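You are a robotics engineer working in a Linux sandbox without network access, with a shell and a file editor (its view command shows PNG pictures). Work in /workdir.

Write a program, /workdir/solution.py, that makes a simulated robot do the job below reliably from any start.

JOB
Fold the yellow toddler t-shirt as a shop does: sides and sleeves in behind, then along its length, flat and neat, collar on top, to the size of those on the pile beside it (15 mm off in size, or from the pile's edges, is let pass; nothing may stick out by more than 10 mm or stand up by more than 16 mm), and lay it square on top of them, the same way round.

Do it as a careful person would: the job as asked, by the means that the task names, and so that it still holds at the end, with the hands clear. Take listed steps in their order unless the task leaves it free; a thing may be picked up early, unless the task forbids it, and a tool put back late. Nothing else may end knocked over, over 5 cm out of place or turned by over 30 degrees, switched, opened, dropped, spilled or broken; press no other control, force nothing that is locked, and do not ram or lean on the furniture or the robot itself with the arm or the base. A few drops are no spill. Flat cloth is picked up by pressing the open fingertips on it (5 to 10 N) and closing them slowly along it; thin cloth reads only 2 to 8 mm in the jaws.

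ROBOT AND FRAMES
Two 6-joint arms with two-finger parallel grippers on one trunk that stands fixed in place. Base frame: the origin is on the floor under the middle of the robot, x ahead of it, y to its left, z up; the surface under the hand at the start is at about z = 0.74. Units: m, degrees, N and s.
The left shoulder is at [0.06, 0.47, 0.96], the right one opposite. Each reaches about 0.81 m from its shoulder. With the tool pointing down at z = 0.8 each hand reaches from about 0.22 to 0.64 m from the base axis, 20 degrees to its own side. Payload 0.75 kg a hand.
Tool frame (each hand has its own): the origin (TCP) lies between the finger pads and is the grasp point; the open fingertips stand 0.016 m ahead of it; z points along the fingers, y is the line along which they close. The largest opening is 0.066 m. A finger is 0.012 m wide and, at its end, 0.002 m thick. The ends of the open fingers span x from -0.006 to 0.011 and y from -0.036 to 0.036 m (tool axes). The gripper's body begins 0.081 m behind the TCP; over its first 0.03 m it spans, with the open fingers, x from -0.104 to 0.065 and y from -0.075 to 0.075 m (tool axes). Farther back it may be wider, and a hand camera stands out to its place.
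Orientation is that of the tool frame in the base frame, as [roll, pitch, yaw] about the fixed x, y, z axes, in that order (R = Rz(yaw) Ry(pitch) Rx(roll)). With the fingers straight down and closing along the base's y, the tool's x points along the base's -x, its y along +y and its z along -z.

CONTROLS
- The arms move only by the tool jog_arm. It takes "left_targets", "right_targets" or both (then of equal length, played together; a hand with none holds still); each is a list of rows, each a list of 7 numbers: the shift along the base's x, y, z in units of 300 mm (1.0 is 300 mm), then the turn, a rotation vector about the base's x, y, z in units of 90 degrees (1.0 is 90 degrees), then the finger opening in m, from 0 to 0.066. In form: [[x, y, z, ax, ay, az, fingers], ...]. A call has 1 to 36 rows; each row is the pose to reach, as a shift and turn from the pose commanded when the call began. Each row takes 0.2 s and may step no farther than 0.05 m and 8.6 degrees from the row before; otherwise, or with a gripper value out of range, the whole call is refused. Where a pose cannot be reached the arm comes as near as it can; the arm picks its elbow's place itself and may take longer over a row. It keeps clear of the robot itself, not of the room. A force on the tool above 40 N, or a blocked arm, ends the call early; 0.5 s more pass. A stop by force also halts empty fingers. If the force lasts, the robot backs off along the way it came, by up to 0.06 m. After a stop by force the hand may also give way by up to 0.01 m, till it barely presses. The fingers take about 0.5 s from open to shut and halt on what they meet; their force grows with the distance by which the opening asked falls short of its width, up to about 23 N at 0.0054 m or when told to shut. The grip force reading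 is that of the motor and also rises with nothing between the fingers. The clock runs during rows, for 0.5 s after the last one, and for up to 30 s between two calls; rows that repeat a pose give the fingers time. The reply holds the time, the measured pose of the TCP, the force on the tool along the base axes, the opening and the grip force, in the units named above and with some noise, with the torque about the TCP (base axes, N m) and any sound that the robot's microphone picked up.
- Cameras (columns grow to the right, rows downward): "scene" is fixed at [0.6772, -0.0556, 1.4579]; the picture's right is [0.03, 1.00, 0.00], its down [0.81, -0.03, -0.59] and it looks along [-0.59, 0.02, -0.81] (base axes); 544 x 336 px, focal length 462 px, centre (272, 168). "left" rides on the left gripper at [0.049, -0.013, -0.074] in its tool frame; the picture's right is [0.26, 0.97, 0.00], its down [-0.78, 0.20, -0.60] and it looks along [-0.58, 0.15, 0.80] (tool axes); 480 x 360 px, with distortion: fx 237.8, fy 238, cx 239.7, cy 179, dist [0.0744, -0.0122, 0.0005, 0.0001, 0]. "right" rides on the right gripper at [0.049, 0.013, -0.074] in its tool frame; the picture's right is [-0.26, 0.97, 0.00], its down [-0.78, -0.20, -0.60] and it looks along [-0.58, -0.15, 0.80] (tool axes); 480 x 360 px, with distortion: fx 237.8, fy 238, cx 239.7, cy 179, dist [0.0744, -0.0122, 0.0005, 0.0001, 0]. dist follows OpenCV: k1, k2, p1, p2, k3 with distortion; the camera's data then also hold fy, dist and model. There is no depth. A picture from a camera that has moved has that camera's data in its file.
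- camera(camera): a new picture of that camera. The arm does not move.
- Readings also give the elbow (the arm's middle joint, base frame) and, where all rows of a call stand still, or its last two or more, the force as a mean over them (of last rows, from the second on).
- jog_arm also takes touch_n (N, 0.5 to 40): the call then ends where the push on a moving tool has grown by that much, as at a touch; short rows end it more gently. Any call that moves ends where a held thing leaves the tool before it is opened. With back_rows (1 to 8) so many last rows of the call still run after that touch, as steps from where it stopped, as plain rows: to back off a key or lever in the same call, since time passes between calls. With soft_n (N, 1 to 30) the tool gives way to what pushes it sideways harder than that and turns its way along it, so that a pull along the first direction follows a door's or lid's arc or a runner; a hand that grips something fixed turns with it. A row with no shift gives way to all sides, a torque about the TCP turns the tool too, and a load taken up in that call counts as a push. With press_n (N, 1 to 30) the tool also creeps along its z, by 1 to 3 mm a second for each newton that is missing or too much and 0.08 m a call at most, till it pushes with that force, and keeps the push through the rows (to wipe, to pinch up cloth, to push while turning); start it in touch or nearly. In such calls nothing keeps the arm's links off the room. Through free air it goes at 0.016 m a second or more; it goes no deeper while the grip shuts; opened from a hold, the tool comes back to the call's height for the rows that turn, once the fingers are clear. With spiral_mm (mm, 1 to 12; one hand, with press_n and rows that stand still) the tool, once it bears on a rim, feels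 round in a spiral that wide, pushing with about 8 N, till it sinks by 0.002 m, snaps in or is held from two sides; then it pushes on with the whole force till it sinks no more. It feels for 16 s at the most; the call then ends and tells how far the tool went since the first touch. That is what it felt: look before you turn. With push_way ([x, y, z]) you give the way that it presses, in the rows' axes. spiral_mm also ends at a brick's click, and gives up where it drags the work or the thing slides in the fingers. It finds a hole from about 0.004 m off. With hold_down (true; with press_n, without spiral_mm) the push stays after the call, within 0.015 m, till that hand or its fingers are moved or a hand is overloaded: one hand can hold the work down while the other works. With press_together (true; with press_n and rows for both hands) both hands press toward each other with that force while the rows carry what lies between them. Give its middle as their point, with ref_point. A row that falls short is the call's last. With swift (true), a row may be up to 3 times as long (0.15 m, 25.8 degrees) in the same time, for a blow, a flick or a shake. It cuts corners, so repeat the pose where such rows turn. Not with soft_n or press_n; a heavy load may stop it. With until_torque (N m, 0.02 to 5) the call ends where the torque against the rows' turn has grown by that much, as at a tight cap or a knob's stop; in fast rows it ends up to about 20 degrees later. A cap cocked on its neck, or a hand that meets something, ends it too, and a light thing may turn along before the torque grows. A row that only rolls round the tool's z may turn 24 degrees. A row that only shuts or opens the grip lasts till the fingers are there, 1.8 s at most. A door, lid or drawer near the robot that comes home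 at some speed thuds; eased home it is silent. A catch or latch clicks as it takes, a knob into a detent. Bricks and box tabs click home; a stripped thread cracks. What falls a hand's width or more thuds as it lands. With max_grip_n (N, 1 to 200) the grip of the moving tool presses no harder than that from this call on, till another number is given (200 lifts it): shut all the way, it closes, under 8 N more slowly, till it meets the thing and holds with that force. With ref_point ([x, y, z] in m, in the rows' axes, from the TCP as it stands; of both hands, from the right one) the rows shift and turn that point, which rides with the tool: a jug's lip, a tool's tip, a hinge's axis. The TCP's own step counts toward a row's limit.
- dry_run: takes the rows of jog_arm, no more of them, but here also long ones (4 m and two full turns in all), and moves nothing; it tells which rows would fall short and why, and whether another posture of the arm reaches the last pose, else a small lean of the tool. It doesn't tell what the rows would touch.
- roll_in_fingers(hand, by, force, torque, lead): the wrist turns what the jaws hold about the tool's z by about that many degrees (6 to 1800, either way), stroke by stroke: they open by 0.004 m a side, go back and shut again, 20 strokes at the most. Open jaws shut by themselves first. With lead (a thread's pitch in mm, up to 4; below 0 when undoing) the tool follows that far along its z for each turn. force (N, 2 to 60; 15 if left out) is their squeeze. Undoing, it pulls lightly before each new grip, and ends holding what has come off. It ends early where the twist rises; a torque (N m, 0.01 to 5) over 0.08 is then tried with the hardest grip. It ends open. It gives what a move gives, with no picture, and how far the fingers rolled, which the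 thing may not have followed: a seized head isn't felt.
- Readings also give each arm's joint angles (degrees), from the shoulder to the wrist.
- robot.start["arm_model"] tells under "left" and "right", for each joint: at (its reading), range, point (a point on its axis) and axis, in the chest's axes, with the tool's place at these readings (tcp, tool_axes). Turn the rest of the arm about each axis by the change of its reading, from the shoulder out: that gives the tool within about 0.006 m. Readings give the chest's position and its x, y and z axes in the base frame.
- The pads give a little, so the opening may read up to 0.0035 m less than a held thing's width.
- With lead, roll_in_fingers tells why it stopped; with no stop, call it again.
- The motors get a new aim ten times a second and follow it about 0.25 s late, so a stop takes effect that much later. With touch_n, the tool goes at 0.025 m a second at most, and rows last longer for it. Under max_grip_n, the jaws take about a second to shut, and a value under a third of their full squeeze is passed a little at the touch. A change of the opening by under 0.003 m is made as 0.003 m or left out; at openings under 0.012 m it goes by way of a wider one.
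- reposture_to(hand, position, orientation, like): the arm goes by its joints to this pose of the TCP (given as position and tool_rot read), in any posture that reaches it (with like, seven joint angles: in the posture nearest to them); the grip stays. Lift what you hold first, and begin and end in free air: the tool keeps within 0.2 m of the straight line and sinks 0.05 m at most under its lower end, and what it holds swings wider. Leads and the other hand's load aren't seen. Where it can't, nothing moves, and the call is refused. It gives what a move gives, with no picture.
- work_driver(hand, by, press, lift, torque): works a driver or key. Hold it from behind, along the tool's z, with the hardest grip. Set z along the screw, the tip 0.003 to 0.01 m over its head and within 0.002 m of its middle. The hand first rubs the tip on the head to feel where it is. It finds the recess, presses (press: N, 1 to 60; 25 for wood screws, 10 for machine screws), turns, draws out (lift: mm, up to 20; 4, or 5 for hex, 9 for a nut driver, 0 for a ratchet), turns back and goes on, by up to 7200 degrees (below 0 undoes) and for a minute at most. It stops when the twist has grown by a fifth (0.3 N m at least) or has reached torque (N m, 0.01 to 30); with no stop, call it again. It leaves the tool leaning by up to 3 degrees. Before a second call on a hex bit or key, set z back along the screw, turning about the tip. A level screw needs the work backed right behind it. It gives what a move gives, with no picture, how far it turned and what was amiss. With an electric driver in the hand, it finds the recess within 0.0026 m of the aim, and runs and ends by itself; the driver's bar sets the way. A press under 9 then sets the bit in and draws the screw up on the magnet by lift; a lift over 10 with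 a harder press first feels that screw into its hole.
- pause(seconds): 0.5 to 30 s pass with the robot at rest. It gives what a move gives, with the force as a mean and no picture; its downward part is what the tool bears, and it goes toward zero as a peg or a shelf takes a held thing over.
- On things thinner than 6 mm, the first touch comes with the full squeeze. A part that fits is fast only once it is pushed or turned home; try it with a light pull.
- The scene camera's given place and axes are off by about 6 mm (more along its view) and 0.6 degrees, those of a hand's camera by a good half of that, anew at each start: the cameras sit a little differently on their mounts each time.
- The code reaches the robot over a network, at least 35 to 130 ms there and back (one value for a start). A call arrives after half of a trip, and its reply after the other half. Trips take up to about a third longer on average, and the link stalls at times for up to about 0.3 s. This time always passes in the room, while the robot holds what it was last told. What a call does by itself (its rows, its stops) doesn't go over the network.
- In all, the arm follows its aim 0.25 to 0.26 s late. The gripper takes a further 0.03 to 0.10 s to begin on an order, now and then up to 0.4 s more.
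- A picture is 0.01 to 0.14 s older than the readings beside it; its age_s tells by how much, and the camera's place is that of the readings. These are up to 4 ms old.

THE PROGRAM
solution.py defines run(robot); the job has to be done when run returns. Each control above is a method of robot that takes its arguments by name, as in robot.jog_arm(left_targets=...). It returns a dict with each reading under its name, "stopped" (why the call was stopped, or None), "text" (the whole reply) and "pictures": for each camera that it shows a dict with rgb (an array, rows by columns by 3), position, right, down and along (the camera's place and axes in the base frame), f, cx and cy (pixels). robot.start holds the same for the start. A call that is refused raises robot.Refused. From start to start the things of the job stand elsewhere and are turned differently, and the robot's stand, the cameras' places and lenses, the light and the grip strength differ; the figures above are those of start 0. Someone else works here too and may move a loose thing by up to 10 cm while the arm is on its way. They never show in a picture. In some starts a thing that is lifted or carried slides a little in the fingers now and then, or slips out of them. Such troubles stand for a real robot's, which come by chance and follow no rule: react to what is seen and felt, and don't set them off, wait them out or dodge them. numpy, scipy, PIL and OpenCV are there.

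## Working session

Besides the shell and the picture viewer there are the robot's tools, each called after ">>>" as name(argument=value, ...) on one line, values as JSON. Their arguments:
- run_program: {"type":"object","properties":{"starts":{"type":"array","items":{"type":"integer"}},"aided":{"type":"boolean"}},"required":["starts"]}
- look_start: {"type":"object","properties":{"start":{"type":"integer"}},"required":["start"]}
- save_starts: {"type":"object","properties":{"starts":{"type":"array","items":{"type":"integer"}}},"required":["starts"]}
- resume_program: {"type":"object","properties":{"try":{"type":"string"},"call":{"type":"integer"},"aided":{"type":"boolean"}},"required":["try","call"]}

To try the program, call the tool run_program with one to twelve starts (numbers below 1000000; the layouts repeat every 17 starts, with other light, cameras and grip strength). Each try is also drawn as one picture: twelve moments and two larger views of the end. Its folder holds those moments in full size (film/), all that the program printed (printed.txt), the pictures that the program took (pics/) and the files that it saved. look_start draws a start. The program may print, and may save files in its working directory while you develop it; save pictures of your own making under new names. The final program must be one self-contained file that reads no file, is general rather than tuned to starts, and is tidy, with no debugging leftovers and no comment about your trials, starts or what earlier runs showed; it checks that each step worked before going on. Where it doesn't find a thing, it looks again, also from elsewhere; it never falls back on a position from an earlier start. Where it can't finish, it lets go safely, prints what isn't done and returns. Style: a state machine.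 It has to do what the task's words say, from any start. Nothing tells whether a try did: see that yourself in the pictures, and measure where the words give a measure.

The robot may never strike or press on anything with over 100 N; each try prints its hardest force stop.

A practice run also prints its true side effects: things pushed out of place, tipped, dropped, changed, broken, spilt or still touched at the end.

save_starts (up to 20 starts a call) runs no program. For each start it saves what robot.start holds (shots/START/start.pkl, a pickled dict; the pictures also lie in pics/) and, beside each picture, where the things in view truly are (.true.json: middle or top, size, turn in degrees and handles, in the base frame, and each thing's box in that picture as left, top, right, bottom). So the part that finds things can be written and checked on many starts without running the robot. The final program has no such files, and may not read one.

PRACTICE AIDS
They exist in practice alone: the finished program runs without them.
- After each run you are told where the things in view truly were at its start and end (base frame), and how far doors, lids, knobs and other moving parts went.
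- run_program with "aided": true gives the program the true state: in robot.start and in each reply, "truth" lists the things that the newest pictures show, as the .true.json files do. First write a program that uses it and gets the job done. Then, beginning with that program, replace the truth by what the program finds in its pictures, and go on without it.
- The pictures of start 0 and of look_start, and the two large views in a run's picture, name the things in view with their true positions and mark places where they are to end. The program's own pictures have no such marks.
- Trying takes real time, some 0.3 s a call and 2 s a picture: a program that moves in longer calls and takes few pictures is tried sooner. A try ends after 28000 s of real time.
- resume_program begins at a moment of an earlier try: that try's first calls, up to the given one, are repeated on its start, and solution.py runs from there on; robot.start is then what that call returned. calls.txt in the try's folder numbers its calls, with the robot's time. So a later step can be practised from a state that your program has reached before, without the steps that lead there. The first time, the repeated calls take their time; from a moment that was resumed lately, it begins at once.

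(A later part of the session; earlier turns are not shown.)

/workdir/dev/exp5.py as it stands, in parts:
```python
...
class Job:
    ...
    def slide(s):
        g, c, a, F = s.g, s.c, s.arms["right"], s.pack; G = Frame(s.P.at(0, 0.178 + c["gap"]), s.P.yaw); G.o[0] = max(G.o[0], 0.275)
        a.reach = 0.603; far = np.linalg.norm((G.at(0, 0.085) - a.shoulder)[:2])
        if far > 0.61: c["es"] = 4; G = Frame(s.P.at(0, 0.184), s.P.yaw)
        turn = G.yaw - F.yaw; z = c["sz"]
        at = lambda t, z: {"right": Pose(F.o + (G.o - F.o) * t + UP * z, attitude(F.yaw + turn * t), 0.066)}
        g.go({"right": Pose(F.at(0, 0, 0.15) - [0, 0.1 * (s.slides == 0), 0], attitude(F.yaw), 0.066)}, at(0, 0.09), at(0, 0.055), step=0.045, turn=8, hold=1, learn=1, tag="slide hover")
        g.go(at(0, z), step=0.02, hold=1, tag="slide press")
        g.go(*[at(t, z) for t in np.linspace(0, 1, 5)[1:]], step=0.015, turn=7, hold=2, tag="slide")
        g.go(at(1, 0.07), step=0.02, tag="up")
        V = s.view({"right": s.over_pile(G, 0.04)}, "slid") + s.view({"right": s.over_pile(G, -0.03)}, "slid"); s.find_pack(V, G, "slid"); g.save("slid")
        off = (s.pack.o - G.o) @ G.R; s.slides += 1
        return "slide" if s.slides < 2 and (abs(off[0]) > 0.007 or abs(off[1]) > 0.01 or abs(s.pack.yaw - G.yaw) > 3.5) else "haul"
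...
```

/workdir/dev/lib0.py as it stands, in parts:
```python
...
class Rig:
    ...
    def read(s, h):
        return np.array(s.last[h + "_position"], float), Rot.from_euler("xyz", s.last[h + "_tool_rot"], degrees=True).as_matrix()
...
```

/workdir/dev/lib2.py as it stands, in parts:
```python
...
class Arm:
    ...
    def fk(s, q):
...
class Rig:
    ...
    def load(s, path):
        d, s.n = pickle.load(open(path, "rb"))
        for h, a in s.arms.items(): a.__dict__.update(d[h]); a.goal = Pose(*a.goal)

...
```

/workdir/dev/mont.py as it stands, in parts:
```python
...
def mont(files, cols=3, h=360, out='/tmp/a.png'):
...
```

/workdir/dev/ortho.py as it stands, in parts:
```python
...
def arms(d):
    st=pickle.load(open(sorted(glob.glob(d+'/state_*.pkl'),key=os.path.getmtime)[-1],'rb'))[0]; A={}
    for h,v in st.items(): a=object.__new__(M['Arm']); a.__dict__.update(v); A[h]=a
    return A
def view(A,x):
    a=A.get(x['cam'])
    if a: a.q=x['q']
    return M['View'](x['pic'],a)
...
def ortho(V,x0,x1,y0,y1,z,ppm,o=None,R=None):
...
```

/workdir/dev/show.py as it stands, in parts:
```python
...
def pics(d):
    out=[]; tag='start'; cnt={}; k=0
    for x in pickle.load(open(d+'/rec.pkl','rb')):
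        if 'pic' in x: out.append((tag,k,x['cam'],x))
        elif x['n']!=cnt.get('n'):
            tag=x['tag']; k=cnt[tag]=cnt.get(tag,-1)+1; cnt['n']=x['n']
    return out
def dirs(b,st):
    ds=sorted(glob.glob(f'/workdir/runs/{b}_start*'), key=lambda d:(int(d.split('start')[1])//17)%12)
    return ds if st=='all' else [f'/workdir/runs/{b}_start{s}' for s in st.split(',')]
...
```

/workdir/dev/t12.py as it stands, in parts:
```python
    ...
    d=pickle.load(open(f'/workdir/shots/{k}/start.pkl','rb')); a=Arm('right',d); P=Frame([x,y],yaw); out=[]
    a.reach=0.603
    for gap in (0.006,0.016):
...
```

```bash
cd /workdir/dev; cat > /tmp/q.py <<'EOF'
import pickle, numpy as np, math
M={}; exec(open('lib2.py').read()+open('see2.py').read()+open('exp5.py').read(),M); M['LOG']=lambda x:None; globals().update(M)
d=pickle.load(open(f'/workdir/shots/6/start.pkl','rb')); a=Arm('right',d)
print(np.degrees(a.limits).round(), a.points.round(3))
for q3 in (50,44,40,35,30,25,20,15,10,5):
    for q2 in (60,70):
        q=np.radians([0,q2,q3,0,60,0]); p,R=a.fk(q)[:2]; w=p-0.2*R[:,2]; print(q2,q3,np.linalg.norm(w-a.shoulder).round(4),w.round(3),end=' | ')
    print()
EOF
python3 /tmp/q.py
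```

```text
[[-175.  175.]
 [-104.   70.]
 [   2.  178.]
 [-175.  175.]
 [-105.  126.]
 [-175.  175.]] [[ 0.06  -0.47   0.912]
 [ 0.06  -0.47   0.96 ]
 [ 0.167 -0.37   1.228]
 [ 0.311 -0.235  1.193]
 [ 0.383 -0.168  1.176]
 [ 0.381 -0.17   1.071]]
60 50 0.5714 [ 0.631 -0.47   0.956] | 70 50 0.5714 [ 0.622 -0.47   0.857] | 
60 44 0.5812 [ 0.64  -0.47   0.986] | 70 44 0.5812 [ 0.636 -0.47   0.885] | 
60 40 0.5868 [ 0.645 -0.47   1.006] | 70 40 0.5868 [ 0.644 -0.47   0.904] | 
60 35 0.5928 [ 0.648 -0.47   1.032] | 70 35 0.5928 [ 0.652 -0.47   0.929] | 
60 30 0.5977 [ 0.649 -0.47   1.059] | 70 30 0.5977 [ 0.658 -0.47   0.955] | 
60 25 0.6014 [ 0.648 -0.47   1.085] | 70 25 0.6014 [ 0.661 -0.47   0.981] | 
60 20 0.604 [ 0.645 -0.47   1.111] | 70 20 0.604 [ 0.662 -0.47   1.007] | 
60 15 0.6054 [ 0.639 -0.47   1.136] | 70 15 0.6054 [ 0.661 -0.47   1.033] | 
60 10 0.6057 [ 0.631 -0.47   1.161] | 70 10 0.6057 [ 0.657 -0.47   1.059] | 
60 5 0.6048 [ 0.621 -0.47   1.185] | 70 5 0.6048 [ 0.652 -0.47   1.084] | 
```

```bash
cd /workdir/dev; sed -i 's/a.reach = 0.603; far/a.reach = 0.592; far/' exp5.py; sed -i 's/a.reach=0.603/a.reach=0.592/' t12.py; python3 t12.py | sed -n '7p;15p'; cat lib2.py see2.py exp5.py e11.py > ../solution.py; python3 mock.py 1040 | tail -3
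```

```text
6 [ 0.06 -0.47  0.96] [(np.float64(0.0001), 33, [42, 62, 51, -36, 58, 75]), (np.float64(0.0001), 39, [44, 63, 51, -43, 56, 82])]
14 [ 0.06 -0.47  0.96] [(np.float64(0.0001), 8, [40, 61, 48, -8, 69, 44]), (np.float64(0.0001), 10, [42, 60, 49, -10, 67, 46])]
done, sim time 204.0
```

>>> run_program(starts=[1020,1040,1061,1085,1097,1113,1137,1145,1167,1186,1191,1219], aided=true)

```text
start 1020: the program ran to its end; ended at 167 s after 146 calls; force stops 0; side effects: none; picture: runs/015_start1020/film.png
truly, at the start (base frame, m): yellow toddler t-shirt middle [0.416, 0.019, 0.742], its own corners (two of the hem, then the upper outer ends) [[0.245, -0.169, 0.742], [0.185, 0.126, 0.743], [0.469, 0.265, 0.743], [0.56, -0.187, 0.743]], the middle of its top edge [0.592, 0.055, 0.742], 100% lying open
truly, at the end (base frame, m): yellow toddler t-shirt middle [0.454, -0.385, 0.774], its own corners (two of the hem, then the upper outer ends) [[0.55, -0.352, 0.745], [0.5, -0.475, 0.805], [0.456, -0.325, 0.746], [0.477, -0.336, 0.752]], the middle of its top edge [0.531, -0.279, 0.751], 29% lying open; folded blue t-shirt middle [0.437, -0.464, 0.77], turned -94.0 degrees; folded green t-shirt middle [0.443, -0.468, 0.75], turned -96.0 degrees

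start 1040: the program ran to its end; ended at 200 s after 159 calls; force stops 0; side effects: none; picture: runs/015_start1040/film.png
truly, at the start (base frame, m): yellow toddler t-shirt middle [0.436, 0.039, 0.742], its own corners (two of the hem, then the upper outer ends) [[0.209, -0.076, 0.742], [0.258, 0.221, 0.742], [0.573, 0.25, 0.743], [0.498, -0.204, 0.743]], the middle of its top edge [0.613, 0.01, 0.742], 100% lying open; folded blue t-shirt middle [0.5, -0.384, 0.77], turned -70.0 degrees; folded green t-shirt middle [0.508, -0.385, 0.75], turned -73.0 degrees
truly, at the end (base frame, m): yellow toddler t-shirt middle [0.5, -0.375, 0.788], its own corners (two of the hem, then the upper outer ends) [[0.568, -0.282, 0.763], [0.61, -0.423, 0.792], [0.502, -0.337, 0.789], [0.528, -0.401, 0.785]], the middle of its top edge [0.59, -0.333, 0.786], 31% lying open; folded blue t-shirt middle [0.504, -0.397, 0.77], turned -72.0 degrees; folded green t-shirt middle [0.508, -0.386, 0.75], turned -73.0 degrees

start 1061: the program ran to its end; ended at 172 s after 148 calls; force stops 0; side effects: none; picture: runs/015_start1061/film.png
truly, at the start (base frame, m): yellow toddler t-shirt middle [0.411, 0.018, 0.742], its own corners (two of the hem, then the upper outer ends) [[0.202, -0.127, 0.742], [0.21, 0.174, 0.742], [0.518, 0.245, 0.743], [0.506, -0.215, 0.743]], the middle of its top edge [0.591, 0.013, 0.742], 100% lying open; folded blue t-shirt middle [0.337, -0.364, 0.77], turned -73.0 degrees; folded green t-shirt middle [0.345, -0.364, 0.75], turned -75.0 degrees
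truly, at the end (base frame, m): yellow toddler t-shirt middle [0.336, -0.357, 0.791], its own corners (two of the hem, then the upper outer ends) [[0.406, -0.263, 0.782], [0.447, -0.371, 0.798], [0.337, -0.314, 0.8], [0.374, -0.385, 0.786]], the middle of its top edge [0.419, -0.309, 0.789], 30% lying open; folded blue t-shirt middle [0.337, -0.364, 0.77], turned -73.0 degrees; folded green t-shirt middle [0.345, -0.364, 0.75], turned -75.0 degrees

start 1085: the program ran to its end; ended at 198 s after 152 calls; force stops 0; side effects: none; picture: runs/015_start1085/film.png
truly, at the start (base frame, m): yellow toddler t-shirt middle [0.496, 0.034, 0.742], its own corners (two of the hem, then the upper outer ends) [[0.255, -0.047, 0.742], [0.348, 0.24, 0.742], [0.664, 0.222, 0.743], [0.522, -0.217, 0.743]], the middle of its top edge [0.668, -0.022, 0.742], 100% lying open; folded blue t-shirt middle [0.518, -0.357, 0.77], turned -91.0 degrees; folded green t-shirt middle [0.524, -0.364, 0.75], turned -93.0 degrees
truly, at the end (base frame, m): yellow toddler t-shirt middle [0.513, -0.34, 0.789], its own corners (two of the hem, then the upper outer ends) [[0.609, -0.281, 0.783], [0.601, -0.373, 0.79], [0.524, -0.32, 0.79], [0.546, -0.359, 0.786]], the middle of its top edge [0.609, -0.316, 0.786], 28% lying open; folded blue t-shirt middle [0.518, -0.368, 0.77], turned -88.0 degrees; folded green t-shirt middle [0.524, -0.367, 0.75], turned -93.0 degrees

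start 1097: the program ran to its end; ended at 200 s after 161 calls; force stops 0; side effects: none; picture: runs/015_start1097/film.png
truly, at the start (base frame, m): yellow toddler t-shirt middle [0.445, 0.024, 0.742], its own corners (two of the hem, then the upper outer ends) [[0.23, -0.113, 0.742], [0.251, 0.188, 0.742], [0.561, 0.246, 0.743], [0.53, -0.213, 0.743]], the middle of its top edge [0.624, 0.011, 0.742], 100% lying open; folded blue t-shirt middle [0.484, -0.399, 0.77], turned -100.0 degrees; folded green t-shirt middle [0.488, -0.406, 0.75], turned -102.0 degrees
truly, at the end (base frame, m): yellow toddler t-shirt middle [0.48, -0.382, 0.789], its own corners (two of the hem, then the upper outer ends) [[0.586, -0.323, 0.778], [0.557, -0.42, 0.79], [0.503, -0.351, 0.79], [0.502, -0.419, 0.79]], the middle of its top edge [0.58, -0.379, 0.79], 28% lying open; folded blue t-shirt middle [0.482, -0.406, 0.77], turned -98.0 degrees; folded green t-shirt middle [0.488, -0.407, 0.75], turned -102.0 degrees

start 1113: the program ran to its end; ended at 179 s after 156 calls; force stops 0; side effects: none; picture: runs/015_start1113/film.png
truly, at the start (base frame, m): yellow toddler t-shirt middle [0.421, 0.048, 0.742], its own corners (two of the hem, then the upper outer ends) [[0.266, -0.153, 0.742], [0.182, 0.136, 0.743], [0.453, 0.298, 0.743], [0.582, -0.145, 0.743]], the middle of its top edge [0.594, 0.099, 0.742], 100% lying open; folded blue t-shirt middle [0.298, -0.39, 0.77], turned -118.0 degrees; folded green t-shirt middle [0.295, -0.398, 0.75], turned -121.0 degrees
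truly, at the end (base frame, m): yellow toddler t-shirt middle [0.304, -0.376, 0.792], its own corners (two of the hem, then the upper outer ends) [[0.421, -0.348, 0.775], [0.355, -0.452, 0.794], [0.342, -0.356, 0.79], [0.313, -0.416, 0.786]], the middle of its top edge [0.395, -0.411, 0.783], 30% lying open; folded blue t-shirt middle [0.298, -0.39, 0.77], turned -118.0 degrees; folded green t-shirt middle [0.295, -0.398, 0.75], turned -121.0 degrees

start 1137: the program ran to its end; ended at 187 s after 152 calls; force stops 0; side effects: none; picture: runs/015_start1137/film.png
truly, at the start (base frame, m): yellow toddler t-shirt middle [0.412, -0.064, 0.742], its own corners (two of the hem, then the upper outer ends) [[0.208, -0.216, 0.742], [0.206, 0.086, 0.742], [0.512, 0.167, 0.743], [0.513, -0.29, 0.742]], the middle of its top edge [0.592, -0.063, 0.742], 100% lying open; folded blue t-shirt middle [0.518, -0.367, 0.772], turned -71.0 degrees; folded green t-shirt middle [0.525, -0.366, 0.751], turned -74.0 degrees
truly, at the end (base frame, m): yellow toddler t-shirt middle [0.516, -0.361, 0.791], its own corners (two of the hem, then the upper outer ends) [[0.597, -0.278, 0.793], [0.624, -0.391, 0.792], [0.52, -0.322, 0.793], [0.548, -0.386, 0.786]], the middle of its top edge [0.599, -0.309, 0.786], 31% lying open; folded blue t-shirt middle [0.518, -0.368, 0.77], turned -71.0 degrees; folded green t-shirt middle [0.525, -0.366, 0.75], turned -74.0 degrees

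start 1145: the program ran to its end; ended at 190 s after 148 calls; force stops 0; side effects: none; picture: runs/015_start1145/film.png
truly, at the start (base frame, m): yellow toddler t-shirt middle [0.458, 0.035, 0.742], its own corners (two of the hem, then the upper outer ends) [[0.218, -0.048, 0.742], [0.308, 0.239, 0.743], [0.624, 0.224, 0.743], [0.487, -0.215, 0.743]], the middle of its top edge [0.631, -0.019, 0.742], 100% lying open; folded blue t-shirt middle [0.516, -0.366, 0.77], turned -107.0 degrees; folded green t-shirt middle [0.516, -0.375, 0.75], turned -110.0 degrees
truly, at the end (base frame, m): yellow toddler t-shirt middle [0.509, -0.346, 0.79], its own corners (two of the hem, then the upper outer ends) [[0.609, -0.309, 0.785], [0.579, -0.392, 0.79], [0.528, -0.319, 0.791], [0.533, -0.377, 0.786]], the middle of its top edge [0.609, -0.346, 0.783], 29% lying open; folded blue t-shirt middle [0.512, -0.374, 0.77], turned -103.0 degrees; folded green t-shirt middle [0.516, -0.375, 0.75], turned -109.0 degrees

start 1167: the program ran to its end; ended at 194 s after 156 calls; force stops 0; side effects: none; picture: runs/015_start1167/film.png
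truly, at the start (base frame, m): yellow toddler t-shirt middle [0.486, -0.068, 0.742], its own corners (two of the hem, then the upper outer ends) [[0.288, -0.227, 0.742], [0.274, 0.074, 0.743], [0.577, 0.167, 0.743], [0.597, -0.293, 0.743]], the middle of its top edge [0.666, -0.06, 0.742], 100% lying open; folded blue t-shirt middle [0.48, -0.498, 0.77], turned -118.0 degrees; folded green t-shirt middle [0.478, -0.506, 0.75], turned -120.0 degrees
truly, at the end (base frame, m): yellow toddler t-shirt middle [0.474, -0.493, 0.79], its own corners (two of the hem, then the upper outer ends) [[0.6, -0.47, 0.788], [0.529, -0.585, 0.791], [0.503, -0.468, 0.79], [0.48, -0.526, 0.785]], the middle of its top edge [0.565, -0.535, 0.786], 32% lying open; folded blue t-shirt middle [0.48, -0.498, 0.77], turned -118.0 degrees; folded green t-shirt middle [0.478, -0.506, 0.75], turned -120.0 degrees

start 1186: the program ran to its end; ended at 203 s after 159 calls; force stops 0; side effects: none; picture: runs/015_start1186/film.png
truly, at the start (base frame, m): yellow toddler t-shirt middle [0.441, 0.047, 0.742], its own corners (two of the hem, then the upper outer ends) [[0.241, -0.11, 0.742], [0.231, 0.191, 0.742], [0.535, 0.28, 0.743], [0.549, -0.18, 0.743]], the middle of its top edge [0.621, 0.053, 0.742], 100% lying open
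truly, at the end (base frame, m): yellow toddler t-shirt middle [0.472, -0.377, 0.79], its own corners (two of the hem, then the upper outer ends) [[0.557, -0.283, 0.757], [0.576, -0.423, 0.787], [0.478, -0.341, 0.792], [0.499, -0.394, 0.785]], the middle of its top edge [0.561, -0.345, 0.781], 29% lying open; folded blue t-shirt middle [0.474, -0.401, 0.77], turned -77.0 degrees; folded green t-shirt middle [0.481, -0.403, 0.75], turned -80.0 degrees

start 1191: the program ran to its end; ended at 175 s after 149 calls; force stops 0; side effects: none; picture: runs/015_start1191/film.png
truly, at the start (base frame, m): yellow toddler t-shirt middle [0.439, -0.004, 0.742], its own corners (two of the hem, then the upper outer ends) [[0.238, -0.16, 0.742], [0.23, 0.141, 0.742], [0.533, 0.229, 0.743], [0.546, -0.231, 0.743]], the middle of its top edge [0.619, 0.001, 0.742], 100% lying open; folded blue t-shirt middle [0.45, -0.418, 0.77], turned -73.0 degrees; folded green t-shirt middle [0.457, -0.419, 0.75], turned -76.0 degrees
truly, at the end (base frame, m): yellow toddler t-shirt middle [0.45, -0.413, 0.792], its own corners (two of the hem, then the upper outer ends) [[0.529, -0.311, 0.781], [0.539, -0.439, 0.782], [0.461, -0.373, 0.791], [0.48, -0.429, 0.786]], the middle of its top edge [0.538, -0.386, 0.787], 29% lying open; folded blue t-shirt middle [0.45, -0.418, 0.77], turned -73.0 degrees; folded green t-shirt middle [0.457, -0.419, 0.75], turned -76.0 degrees

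start 1219: the program ran to its end; ended at 180 s after 151 calls; force stops 0; side effects: none; picture: runs/015_start1219/film.png
truly, at the start (base frame, m): yellow toddler t-shirt middle [0.461, 0.031, 0.742], its own corners (two of the hem, then the upper outer ends) [[0.254, -0.117, 0.742], [0.258, 0.184, 0.742], [0.565, 0.26, 0.743], [0.559, -0.201, 0.743]], the middle of its top edge [0.641, 0.029, 0.742], 100% lying open; folded blue t-shirt middle [0.379, -0.396, 0.77], turned -117.0 degrees; folded green t-shirt middle [0.376, -0.405, 0.75], turned -120.0 degrees
truly, at the end (base frame, m): yellow toddler t-shirt middle [0.365, -0.391, 0.789], its own corners (two of the hem, then the upper outer ends) [[0.49, -0.358, 0.781], [0.42, -0.482, 0.791], [0.398, -0.369, 0.789], [0.373, -0.424, 0.786]], the middle of its top edge [0.456, -0.43, 0.787], 32% lying open; folded blue t-shirt middle [0.373, -0.407, 0.77], turned -115.0 degrees; folded green t-shirt middle [0.376, -0.405, 0.75], turned -120.0 degrees
```

```bash
cd /workdir; for d in runs/015_*; do echo "=== $d $(head -1 $d/log.txt)"; grep -E "PINCH (edge|length)|RESULT|HELD|FIND|LIFTED|PILE" $d/log.txt | sed -e 's/ own .*blue/ blue/' -e 's/, /,/g' | cut -c5-200; done
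```

```text
=== runs/015_start1020 {'way': 'A', 'bl': -30, 'fl': 0, 'inner': 0.03, 'gap': 0.01, 'crease': 0, 'stroke': 0.0, 'pz': 0.008, 'nz': 0.008} hems [0, 1]
PINCH length {'left': 0.002,'right': 0.0039}
FIND pack [6,1] 2.7 size [183,172] at [0.49  0.003] 357/525
RESULT pack top 44 c [-10,-2,13] box [[59,106,20],[-94,81,26],[-85,-84,18],[98,-81,14]] neck [85,-4,2] blue [0.438,-0.461,0.77] -94.0
PILE err [-1,2] 0.5 size [193,174] 120/121 [0.438,-0.461,0.77] -4.0
FIND slid [1,0] 0.8 size [187,174] at [ 0.449 -0.272] 116/175
RESULT slid top 41 c [-10,1,12] box [[-92,87,26],[-88,-79,17],[97,-79,15],[64,109,11]] neck [85,-2,2] blue [0.438,-0.461,0.77] -94.0
PINCH edge {'right': 0.0043}
LIFTED 0.0039
HELD 0.0039 lean -30
RESULT held top 38 c [11,70,0] box [[86,176,-6],[-83,98,-19],[-18,-66,25],[95,13,8]] neck [86,176,-6] blue [0.437,-0.464,0.77] -94.0
RESULT laid top 37 c [11,73,-2] box [[85,179,-17],[-83,98,-23],[-14,-66,18],[95,14,9]] neck [85,179,-17] blue [0.437,-0.464,0.77] -94.0
RESULT patted top 32 c [11,73,-4] box [[84,181,-20],[-84,99,-25],[-19,-66,12],[93,14,11]] neck [84,181,-20] blue [0.437,-0.464,0.77] -94.0
RESULT nudged [0,15] 0 top 33 c [11,77,-6] box [[80,188,-29],[-83,100,-28],[-13,-62,13],[94,15,11]] neck [80,188,-29] blue [0.437,-0.464,0.77] -94.0
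RESULT nudged [0,0] 8 top 32 c [11,77,-6] box [[80,188,-29],[-83,100,-29],[-13,-63,12],[94,15,11]] neck [80,188,-29] blue [0.437,-0.464,0.77] -94.0
=== runs/015_start1040 {'way': 'A', 'bl': -55, 'fl': 25, 'inner': 0.036, 'gap': 0.025, 'crease': 1, 'stroke': 0.022, 'pz': 0.004, 'nz': 0.004} hems [1, 2]
PINCH length {'left': 0.0032,'right': 0.0042}
FIND pack [-1,-2] 1.3 size [196,184] at [0.48  0.003] 491/562
RESULT pack top 40 c [-13,3,12] box [[84,98,20],[-97,96,20],[-92,-86,10],[86,-82,22]] neck [86,0,2] blue [0.5,-0.384,0.77] -70.0
RESULT creased top 33 c [-10,4,11] box [[83,102,20],[-99,92,17],[-86,-88,5],[89,-84,5]] neck [90,5,2] blue None None
PILE err [0,-2] -0.4 size [191,171] 157/157 [0.5,-0.384,0.77] 20.0
FIND slid [4,9] -0.2 size [194,194] at [ 0.433 -0.185] 230/265
RESULT slid top 35 c [-12,2,11] box [[84,94,24],[-98,93,18],[-91,-87,5],[85,-90,6]] neck [88,-1,2] blue [0.5,-0.384,0.77] -70.0
PINCH edge {'right': 0.0066}
LIFTED 0.0063
HELD 0.0063 lean -55
RESULT held top 68 c [4,11,12] box [[93,97,-7],[-78,99,-1],[-50,-76,42],[89,-97,12]] neck [99,20,8] blue [0.504,-0.397,0.77] -72.0
RESULT laid top 50 c [3,11,9] box [[93,98,-6],[-78,99,-3],[-72,-72,42],[88,-100,4]] neck [100,22,8] blue [0.504,-0.397,0.77] -72.0
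RESULT stroked top 46 c [2,10,9] box [[102,87,-20],[-78,99,-2],[-77,-73,37],[88,-101,4]] neck [100,19,7] blue [0.504,-0.397,0.77] -72.0
RESULT patted top 38 c [2,10,8] box [[101,89,-22],[-79,100,-2],[-84,-75,28],[88,-102,15]] neck [99,20,8] blue [0.504,-0.397,0.77] -72.0
RESULT nudged [15,0] 0 top 38 c [3,9,8] box [[102,88,-23],[-78,99,5],[-82,-72,29],[88,-102,14]] neck [101,20,7] blue None None
RESULT nudged [0,-15] 0 top 36 c [3,8,8] box [[102,88,-23],[-78,99,8],[-83,-74,27],[88,-103,13]] neck [102,17,6] blue [0.504,-0.397,0.77] -72.0
=== runs/015_start1061 {'way': 'A', 'bl': 0, 'fl': 25, 'inner': 0.03, 'gap': 0.01, 'crease': 0, 'stroke': 0.026, 'pz': 0.008, 'nz': 0.012} hems [2, 3]
PINCH length {'left': 0.0041,'right': 0.0027}
FIND pack [3,-1] -0.6 size [201,172] at [0.485 0.009] 474/538
RESULT pack top 38 c [-15,-1,12] box [[-100,85,10],[-95,-85,25],[83,-86,25],[86,80,16]] neck [81,-3,2] blue [0.337,-0.364,0.77] -73.0
PILE err [5,1] 0.3 size [195,171] 157/158 [0.337,-0.364,0.77] 17.0
FIND slid [2,-6] -2.1 size [196,172] at [ 0.289 -0.189] 111/151
RESULT slid top 36 c [-10,5,11] box [[93,82,27],[-90,97,8],[-95,-74,25],[84,-86,23]] neck [86,-2,2] blue [0.337,-0.364,0.77] -73.0
PINCH edge {'right': 0.0065}
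LIFTED 0.0062
HELD 0.0065 lean 0
RESULT held top 62 c [4,10,15] box [[79,108,9],[-89,72,9],[-28,-66,34],[104,-64,18]] neck [94,32,8] blue [0.337,-0.364,0.77] -73.0
RESULT laid top 62 c [3,5,14] box [[73,109,7],[-89,72,9],[-37,-88,29],[107,-73,9]] neck [95,26,8] blue [0.337,-0.364,0.77] -73.0
RESULT stroked top 55 c [2,4,13] box [[84,100,-7],[-89,72,9],[-41,-92,20],[108,-78,7]] neck [96,22,8] blue [0.337,-0.364,0.77] -73.0
RESULT patted top 42 c [1,5,11] box [[84,104,-7],[-89,74,7],[-63,-86,33],[107,-77,6]] neck [94,24,9] blue [0.337,-0.364,0.77] -73.0
RESULT nudged [0,15] 0 top 44 c [1,7,11] box [[84,103,-8],[-90,75,6],[-62,-83,35],[108,-76,7]] neck [94,28,9] blue [0.337,-0.364,0.77] -73.0
RESULT nudged [0,0] 8 top 42 c [1,7,11] box [[83,103,-8],[-90,75,6],[-63,-84,33],[108,-76,7]] neck [94,29,9] blue [0.337,-0.364,0.77] -73.0
=== runs/015_start1085 {'way': 'A', 'bl': -45, 'fl': 0, 'inner': 0.036, 'gap': 0.01, 'crease': 1, 'stroke': 0.0, 'pz': 0.004, 'nz': 0.008} hems [3, 4]
PINCH length {'left': 0.003,'right': 0.0034}
FIND pack [1,0] -0.3 size [190,176] at [0.489 0.015] 453/515
RESULT pack top 38 c [-14,1,11] box [[-89,89,14],[-92,-91,7],[77,-91,6],[68,92,8]] neck [85,-4,2] blue [0.518,-0.357,0.77] -91.0
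RESULT creased top 37 c [-11,2,10] box [[-89,88,11],[-85,-93,6],[81,-86,7],[69,96,7]] neck [89,0,2] blue [0.518,-0.357,0.77] -91.0
PILE err [0,0] -0.3 size [192,171] 148/148 [0.518,-0.357,0.77] -1.0
FIND slid [0,9] 2.3 size [189,184] at [ 0.522 -0.161] 230/267
RESULT slid top 38 c [-14,-2,10] box [[69,89,7],[-88,88,12],[-94,-92,6],[73,-94,7]] neck [85,-8,2] blue [0.518,-0.357,0.77] -91.0
PINCH edge {'right': 0.0049}
LIFTED 0.0046
HELD 0.0046 lean -45
RESULT held top 65 c [-5,20,12] box [[94,98,-9],[-101,87,-2],[-58,-63,46],[81,-64,7]] neck [87,49,7] blue [0.518,-0.368,0.77] -88.0
RESULT laid top 57 c [-6,20,11] box [[94,98,-9],[-101,87,-3],[-58,-70,41],[81,-65,4]] neck [88,50,7] blue [0.518,-0.368,0.77] -88.0
RESULT patted top 47 c [-6,19,9] box [[95,97,-8],[-102,88,-4],[-66,-75,28],[84,-67,2]] neck [88,49,7] blue [0.518,-0.368,0.77] -88.0
RESULT nudged [15,0] 0 top 47 c [-5,20,9] box [[95,97,-9],[-101,88,-2],[-64,-72,30],[84,-67,2]] neck [89,51,6] blue [0.518,-0.368,0.77] -88.0
RESULT nudged [0,-15] 0 top 44 c [-5,17,9] box [[96,92,-3],[-100,89,5],[-68,-76,25],[85,-67,2]] neck [90,43,6] blue [0.518,-0.368,0.77] -88.0
=== runs/015_start1097 {'way': 'B', 'bl': -30, 'fl': 25, 'inner': 0.03, 'gap': 0.025, 'crease': 1, 'stroke': 0.022, 'pz': 0.008, 'nz': 0.004} hems [4, 5]
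PINCH length {'left': 0.0036,'right': 0.0041}
FIND pack [-4,-2] 0.3 size [201,180] at [0.473 0.006] 483/551
RESULT pack top 41 c [-17,-4,12] box [[-105,83,16],[-96,-89,24],[81,-91,18],[71,88,8]] neck [84,-8,2] blue [0.484,-0.399,0.77] -100.0
RESULT creased top 34 c [-12,-3,10] box [[-106,79,14],[-91,-92,14],[90,-88,9],[71,95,7]] neck [88,-1,2] blue None None
PILE err [6,3] 0.7 size [193,173] 188/188 [0.484,-0.399,0.77] -10.0
FIND slid [2,7] 3.5 size [200,187] at [ 0.526 -0.189] 271/319
RESULT slid top 33 c [-16,-2,10] box [[-106,85,14],[-100,-87,15],[81,-94,21],[71,92,7]] neck [84,-5,2] blue [0.484,-0.399,0.77] -100.0
FIND slid [1,6] 2.9 size [201,187] at [ 0.524 -0.19 ] 290/332
RESULT slid top 33 c [-16,-2,10] box [[-106,85,14],[-99,-87,14],[82,-94,21],[71,92,7]] neck [85,-5,2] blue [0.484,-0.399,0.77] -100.0
PINCH edge {'right': 0.0038}
LIFTED 0.0036
HELD 0.0031 lean -30
RESULT held top 57 c [-6,17,12] box [[76,115,0],[-98,88,7],[-63,-74,47],[83,-60,7]] neck [89,38,4] blue [0.482,-0.406,0.77] -98.0
RESULT laid top 46 c [-7,17,11] box [[-98,89,7],[-76,-75,42],[86,-56,26],[76,115,0]] neck [90,38,3] blue [0.482,-0.406,0.77] -98.0
RESULT stroked top 32 c [-8,14,10] box [[-97,89,11],[-84,-85,20],[86,-66,20],[71,113,-3]] neck [90,29,3] blue [0.482,-0.406,0.77] -98.0
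RESULT patted top 28 c [-8,14,9] box [[-99,88,10],[-86,-84,14],[84,-66,17],[69,113,-2]] neck [89,30,3] blue [0.482,-0.406,0.77] -98.0
RESULT nudged [0,15] 0 top 29 c [-7,15,9] box [[-99,88,11],[-85,-81,19],[85,-64,19],[69,114,-7]] neck [90,31,2] blue [0.482,-0.406,0.77] -98.0
RESULT nudged [0,0] 8 top 28 c [-7,16,9] box [[-99,88,11],[-84,-82,19],[90,-54,22],[69,114,-6]] neck [91,36,10] blue [0.482,-0.406,0.77] -98.0
=== runs/015_start1113 {'way': 'B', 'bl': -55, 'fl': 0, 'inner': 0.03, 'gap': 0.01, 'crease': 0, 'stroke': 0.0, 'pz': 0.004, 'nz': 0.012} hems [5, 0]
PINCH length {'left': 0.0043,'right': 0.0026}
FIND pack [-5,-1] 0.1 size [201,176] at [0.478 0.014] 489/530
RESULT pack top 48 c [-9,-4,12] box [[-89,86,27],[-82,-93,23],[82,-93,6],[85,83,5]] neck [93,-6,2] blue [0.298,-0.39,0.77] -118.0
PILE err [1,3] 0.2 size [194,173] 161/161 [0.298,-0.39,0.77] -28.0
FIND slid [1,10] 2.1 size [198,183] at [ 0.392 -0.213] 185/192
RESULT slid top 45 c [-9,-2,12] box [[-87,89,28],[-84,-90,22],[80,-93,7],[87,82,5]] neck [92,-6,2] blue [0.298,-0.39,0.77] -118.0
PINCH edge {'right': 0.0067}
LIFTED 0.0065
HELD 0.0065 lean -30
RESULT held top 57 c [-1,17,14] box [[-85,102,8],[-69,-65,53],[73,-68,4],[90,108,-8]] neck [93,30,8] blue [0.298,-0.39,0.77] -118.0
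RESULT laid top 45 c [-2,17,13] box [[-85,102,7],[-78,-75,33],[85,-62,33],[90,108,-9]] neck [93,30,6] blue [0.298,-0.39,0.77] -118.0
RESULT patted top 40 c [-2,17,12] box [[-84,103,7],[-79,-78,26],[85,-64,31],[90,108,-9]] neck [92,29,6] blue [0.298,-0.39,0.77] -118.0
RESULT nudged [15,0] 0 top 39 c [-1,17,12] box [[-84,103,11],[-78,-79,26],[88,-64,23],[81,116,3]] neck [96,30,3] blue [0.298,-0.39,0.77] -118.0
RESULT nudged [0,-15] 0 top 37 c [-1,15,12] box [[-85,101,14],[-80,-80,22],[94,-59,21],[90,107,-10]] neck [96,27,3] blue [0.298,-0.39,0.77] -118.0
=== runs/015_start1137 {'way': 'B', 'bl': 0, 'fl': 0, 'inner': 0.036, 'gap': 0.025, 'crease': 1, 'stroke': 0.026, 'pz': 0.008, 'nz': 0.008} hems [0, 3]
PINCH length {'left': 0.0058,'right': 0.0037}
FIND pack [-2,-1] -0.3 size [198,173] at [ 0.477 -0.009] 442/522
RESULT pack top 39 c [-9,-1,12] box [[80,84,4],[-97,86,21],[-87,-88,9],[81,-88,10]] neck [89,-4,2] blue [0.518,-0.366,0.77] -71.0
RESULT creased top 34 c [-6,0,11] box [[81,87,4],[-99,84,16],[-82,-88,4],[95,-77,11]] neck [92,0,2] blue None None
PILE err [-3,-1] 0.0 size [191,171] 141/141 [0.518,-0.366,0.77] 19.0
FIND slid [5,5] 2.3 size [198,176] at [ 0.451 -0.169] 221/255
RESULT slid top 32 c [-9,-2,10] box [[82,81,4],[-98,87,17],[-92,-85,4],[88,-83,12]] neck [89,-7,2] blue [0.518,-0.366,0.77] -71.0
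PINCH edge {'right': 0.0068}
LIFTED 0.0065
HELD 0.0065 lean 0
RESULT held top 64 c [2,10,15] box [[81,110,8],[-85,85,8],[-55,-65,52],[92,-60,40]] neck [96,29,7] blue [0.518,-0.368,0.77] -71.0
RESULT laid top 45 c [2,5,12] box [[81,107,10],[-85,85,9],[-69,-86,18],[90,-98,3]] neck [96,25,8] blue [0.518,-0.368,0.77] -71.0
RESULT stroked top 44 c [2,5,12] box [[81,107,10],[-85,85,9],[-69,-87,17],[90,-98,3]] neck [96,25,8] blue [0.518,-0.368,0.77] -71.0
RESULT patted top 40 c [0,5,11] box [[78,109,5],[-86,86,9],[-79,-82,31],[91,-99,4]] neck [95,27,8] blue [0.518,-0.368,0.77] -71.0
RESULT nudged [0,15] 0 top 40 c [0,5,11] box [[78,109,5],[-86,86,9],[-75,-84,22],[90,-99,4]] neck [95,28,7] blue [0.518,-0.368,0.77] -71.0
RESULT nudged [0,0] 8 top 39 c [0,5,11] box [[78,109,5],[-86,86,9],[-80,-81,30],[90,-99,4]] neck [95,28,6] blue [0.518,-0.368,0.77] -71.0
=== runs/015_start1145 {'way': 'B', 'bl': -45, 'fl': 25, 'inner': 0.036, 'gap': 0.01, 'crease': 0, 'stroke': 0.0, 'pz': 0.004, 'nz': 0.004} hems [1, 4]
PINCH length {'left': 0.0039,'right': 0.0039}
FIND pack [-3,1] 0.9 size [199,170] at [ 0.477 -0.008] 498/534
RESULT pack top 36 c [-11,-4,12] box [[82,80,4],[-94,84,14],[-97,-89,14],[80,-94,6]] neck [89,-8,2] blue [0.516,-0.366,0.77] -107.0
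PILE err [1,5] -0.5 size [192,173] 145/145 [0.516,-0.366,0.77] -17.0
FIND slid [0,7] 2.6 size [198,178] at [ 0.574 -0.179] 279/281
RESULT slid top 34 c [-11,-6,11] box [[-92,82,18],[-98,-90,14],[81,-96,6],[78,84,11]] neck [90,-10,2] blue [0.516,-0.366,0.77] -107.0
PINCH edge {'right': 0.0055}
LIFTED 0.0055
HELD 0.0051 lean -45
RESULT held top 70 c [-12,20,13] box [[-111,76,-5],[-57,-70,47],[78,-50,6],[63,121,-15]] neck [80,53,3] blue [0.512,-0.374,0.77] -103.0
RESULT laid top 61 c [-13,20,12] box [[-111,76,-5],[-60,-79,41],[78,-50,5],[63,121,-14]] neck [80,52,3] blue [0.512,-0.374,0.77] -103.0
RESULT patted top 47 c [-14,19,10] box [[-113,76,-4],[-74,-78,34],[83,-45,25],[63,115,-15]] neck [79,48,3] blue [0.512,-0.374,0.77] -103.0
RESULT nudged [15,0] 0 top 50 c [-12,19,10] box [[-113,76,-2],[-67,-80,28],[86,-42,25],[87,101,-4]] neck [83,50,3] blue [0.512,-0.374,0.77] -103.0
RESULT nudged [0,-15] 0 top 45 c [-13,17,10] box [[-112,77,0],[-75,-80,30],[86,-46,22],[89,97,0]] neck [83,46,3] blue [0.512,-0.374,0.77] -103.0
=== runs/015_start1167 {'way': 'C', 'bl': -30, 'fl': 0, 'inner': 0.036, 'gap': 0.01, 'crease': 0, 'stroke': 0.022, 'pz': 0.008, 'nz': 0.012} hems [2, 5]
PINCH length {'left': 0.0039,'right': 0.0031}
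FIND pack [1,0] -0.3 size [193,177] at [ 0.491 -0.014] 466/539
RESULT pack top 38 c [-17,2,12] box [[75,87,4],[-105,86,18],[-93,-87,3],[85,-82,18]] neck [85,-1,2] blue [0.48,-0.498,0.77] -118.0
PILE err [-4,-2] -0.1 size [193,173] 86/86 [0.48,-0.498,0.77] -28.0
FIND slid [-1,3] 2.2 size [199,184] at [ 0.565 -0.331] 203/223
RESULT slid top 38 c [-13,3,11] box [[-99,88,18],[-92,-85,3],[88,-83,18],[79,87,4]] neck [88,0,2] blue [0.48,-0.498,0.77] -118.0
PINCH edge {'right': 0.0074}
LIFTED 0.007
HELD 0.007 lean -30
RESULT held top 61 c [-6,11,15] box [[-97,86,15],[-58,-75,44],[84,-86,17],[85,110,-4]] neck [90,32,8] blue [0.48,-0.498,0.77] -118.0
RESULT laid top 46 c [-7,7,12] box [[-97,86,15],[-74,-87,19],[81,-91,8],[85,110,-4]] neck [89,30,8] blue [0.48,-0.498,0.77] -118.0
RESULT stroked top 35 c [-6,0,11] box [[-91,80,17],[-85,-90,18],[82,-96,3],[86,109,-4]] neck [94,2,6] blue [0.48,-0.498,0.77] -118.0
RESULT patted top 30 c [-7,1,10] box [[-93,81,11],[-90,-90,13],[82,-96,4],[85,109,-7]] neck [91,5,7] blue [0.48,-0.498,0.77] -118.0
RESULT nudged [0,15] 0 top 31 c [-8,2,10] box [[-93,81,11],[-90,-89,16],[82,-96,4],[85,109,-7]] neck [92,7,6] blue [0.48,-0.498,0.77] -118.0
RESULT nudged [0,0] 8 top 31 c [-8,2,10] box [[-93,81,11],[-90,-89,15],[82,-96,3],[85,109,-7]] neck [92,7,6] blue [0.48,-0.498,0.77] -118.0
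=== runs/015_start1186 {'way': 'C', 'bl': -55, 'fl': 25, 'inner': 0.03, 'gap': 0.01, 'crease': 1, 'stroke': 0.0, 'pz': 0.004, 'nz': 0.008} hems [3, 0]
PINCH length {'left': 0.0032,'right': 0.004}
FIND pack [0,1] -0.2 size [194,176] at [0.488 0.022] 458/511
RESULT pack top 51 c [-8,-5,13] box [[-78,88,7],[-79,-95,23],[80,-94,8],[84,79,8]] neck [91,-8,2] blue [0.473,-0.401,0.77] -77.0
RESULT creased top 42 c [-1,-5,12] box [[-78,84,8],[-71,-95,8],[108,-77,7],[85,87,6]] neck [97,1,2] blue None None
PILE err [-2,6] 0.9 size [193,173] 173/173 [0.473,-0.401,0.77] 13.0
FIND slid [11,8] 3.3 size [193,180] at [ 0.435 -0.203] 160/212
RESULT slid top 39 c [-11,-3,11] box [[84,80,7],[-79,93,9],[-91,-87,9],[91,-86,6]] neck [88,-7,2] blue [0.473,-0.401,0.77] -77.0
FIND slid [3,4] 1.0 size [193,177] at [ 0.429 -0.208] 145/180
RESULT slid top 39 c [-11,-4,11] box [[84,80,7],[-78,93,9],[-90,-88,9],[91,-86,5]] neck [88,-8,2] blue [0.473,-0.401,0.77] -77.0
PINCH edge {'right': 0.0075}
LIFTED 0.0068
HELD 0.0064 lean -55
RESULT held top 56 c [-3,23,13] box [[104,109,-7],[-78,110,-2],[-68,-64,21],[69,-70,12]] neck [87,32,7] blue [0.473,-0.401,0.77] -77.0
RESULT laid top 53 c [-3,24,13] box [[104,109,-10],[-78,110,-3],[-73,-60,26],[69,-70,13]] neck [88,34,5] blue [0.473,-0.401,0.77] -77.0
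RESULT patted top 45 c [-3,25,10] box [[79,121,-4],[-80,112,-3],[-77,-59,16],[69,-68,10]] neck [90,35,3] blue [0.473,-0.401,0.77] -77.0
RESULT nudged [15,0] 0 top 46 c [5,25,10] box [[85,122,-6],[-79,106,-5],[-68,-59,17],[76,-70,8]] neck [99,37,2] blue None None
RESULT nudged [0,-15] 0 top 45 c [4,24,10] box [[85,120,-3],[-79,106,-3],[-69,-61,16],[86,-60,18]] neck [98,35,1] blue None None
=== runs/015_start1191 {'way': 'C', 'bl': -45, 'fl': 0, 'inner': 0.03, 'gap': 0.025, 'crease': 0, 'stroke': 0.026, 'pz': 0.008, 'nz': 0.004} hems [4, 1]
PINCH length {'left': 0.0034,'right': 0.0038}
FIND pack [-2,0] -0.3 size [198,175] at [ 0.479 -0.005] 434/529
RESULT pack top 37 c [-8,-1,13] box [[-94,87,10],[-85,-87,11],[93,-85,28],[77,86,9]] neck [90,1,2] blue [0.45,-0.418,0.77] -73.0
PILE err [-2,-1] -0.3 size [193,173] 156/156 [0.45,-0.418,0.77] 17.0
FIND slid [6,2] 0.7 size [193,188] at [ 0.395 -0.22 ] 223/269
RESULT slid top 36 c [-11,-2,12] box [[77,82,8],[-94,88,9],[-91,-85,11],[90,-91,27]] neck [88,-4,2] blue [0.45,-0.418,0.77] -73.0
PINCH edge {'right': 0.0076}
LIFTED 0.007
HELD 0.0068 lean -45
RESULT held top 64 c [3,7,16] box [[106,92,-3],[-71,91,8],[-64,-79,49],[74,-76,43]] neck [95,14,14] blue [0.45,-0.418,0.77] -73.0
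RESULT laid top 47 c [3,5,15] box [[105,91,-3],[-71,91,8],[-71,-88,28],[75,-79,35]] neck [95,14,14] blue [0.45,-0.418,0.77] -73.0
RESULT stroked top 43 c [3,2,14] box [[105,91,-6],[-70,89,13],[-75,-92,13],[83,-85,27]] neck [93,0,9] blue [0.45,-0.418,0.77] -73.0
RESULT patted top 40 c [2,3,12] box [[109,88,1],[-74,92,12],[-80,-88,24],[82,-80,27]] neck [92,1,8] blue [0.45,-0.418,0.77] -73.0
RESULT nudged [0,15] 0 top 40 c [1,5,12] box [[109,88,-1],[-75,93,12],[-77,-90,5],[84,-76,31]] neck [93,3,7] blue [0.45,-0.418,0.77] -73.0
RESULT nudged [0,0] 8 top 39 c [1,5,12] box [[109,88,-1],[-75,93,12],[-77,-90,5],[80,-76,27]] neck [94,5,7] blue [0.45,-0.418,0.77] -73.0
=== runs/015_start1219 {'way': 'C', 'bl': -30, 'fl': 25, 'inner': 0.026, 'gap': 0.025, 'crease': 1, 'stroke': 0.0, 'pz': 0.004, 'nz': 0.012} hems [5, 2]
PINCH length {'left': 0.0051,'right': 0.0032}
FIND pack [-2,-2] 0.0 size [198,184] at [0.475 0.006] 491/557
RESULT pack top 39 c [-10,1,12] box [[-96,92,15],[-87,-92,16],[87,-91,27],[83,88,6]] neck [93,1,2] blue [0.379,-0.396,0.77] -117.0
RESULT creased top 33 c [-7,2,11] box [[-97,89,13],[-83,-90,12],[90,-94,15],[84,92,5]] neck [95,6,2] blue [0.379,-0.396,0.77] -117.0
PILE err [-6,-2] -0.3 size [192,173] 200/200 [0.379,-0.396,0.77] -27.0
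FIND slid [4,8] 1.6 size [195,203] at [ 0.473 -0.212] 181/237
RESULT slid top 33 c [-10,-2,10] box [[-100,85,15],[-87,-94,11],[87,-98,14],[80,89,5]] neck [91,1,2] blue [0.379,-0.396,0.77] -117.0
PINCH edge {'right': 0.0048}
LIFTED 0.0048
HELD 0.0046 lean -30
RESULT held top 58 c [-13,1,13] box [[-98,87,9],[-85,-85,47],[79,-94,18],[79,102,-6]] neck [84,9,8] blue [0.373,-0.407,0.77] -115.0
RESULT laid top 38 c [-13,0,11] box [[-98,87,9],[-92,-96,20],[77,-99,12],[80,101,-6]] neck [84,9,8] blue [0.373,-0.407,0.77] -115.0
RESULT patted top 25 c [-15,-1,9] box [[-100,87,10],[-101,-93,16],[76,-100,13],[79,99,-13]] neck [83,9,8] blue [0.373,-0.407,0.77] -115.0
RESULT nudged [15,0] 0 top 26 c [-14,-1,9] box [[-99,86,11],[-100,-92,17],[76,-100,13],[79,99,-13]] neck [83,9,8] blue [0.373,-0.407,0.77] -115.0
RESULT nudged [0,-15] 0 top 26 c [-15,-2,9] box [[-99,86,15],[-102,-93,15],[76,-101,13],[79,99,-13]] neck [84,5,7] blue [0.373,-0.407,0.77] -115.0
```

```bash
cd /workdir/dev; cat > top.py <<'EOF'
"""top.py BATCH STARTS cols tag... : top views in the frame of the blue shirt (truth) with its box"""
import sys; a=sys.argv; sys.argv=['x']
from ortho import *
import re
b,st,cols=a[1:4]; ims=[]; ppm=1050
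for d in dirs(b,st):
    P=pics(d); A=arms(d)
    for tag in a[4:]:
        xs=[p[3] for p in P if p[0]==tag and p[2]=='right']; B=None
        for x in xs:
            t=x['truth']; t=t['things'] if isinstance(t,dict) else t
            B=next((q for q in t if 'blue' in q['name']),B)
        if B is None:
            m=re.findall(r'blue \[([-\d.]+), ([-\d.]+), [\d.]+\] ([-\d.]+)',open(d+'/log.txt').read())[-1]; B=dict(centre=[float(m[0]),float(m[1])],yaw=float(m[2]))
        o=np.r_[B['centre'][:2],0.78]; R=M['rz'](B['yaw']+90)
        im=ortho([view(A,x) for x in xs][-3:],-.14,.14,-.14,.14,0.014,ppm,o,R)
        cv2.rectangle(im,(int(.05*ppm),int(.0405*ppm)),(int(.23*ppm),int(.2395*ppm)),(255,0,0),1)
        cv2.putText(im,d.split('start')[1]+' '+tag,(4,16),0,0.55,(0,0,255),1); ims.append(im)
mont(ims,int(cols),ims[0].shape[0])
EOF
python3 top.py 015 all 6 laid patted
```

```text
(no output)
```

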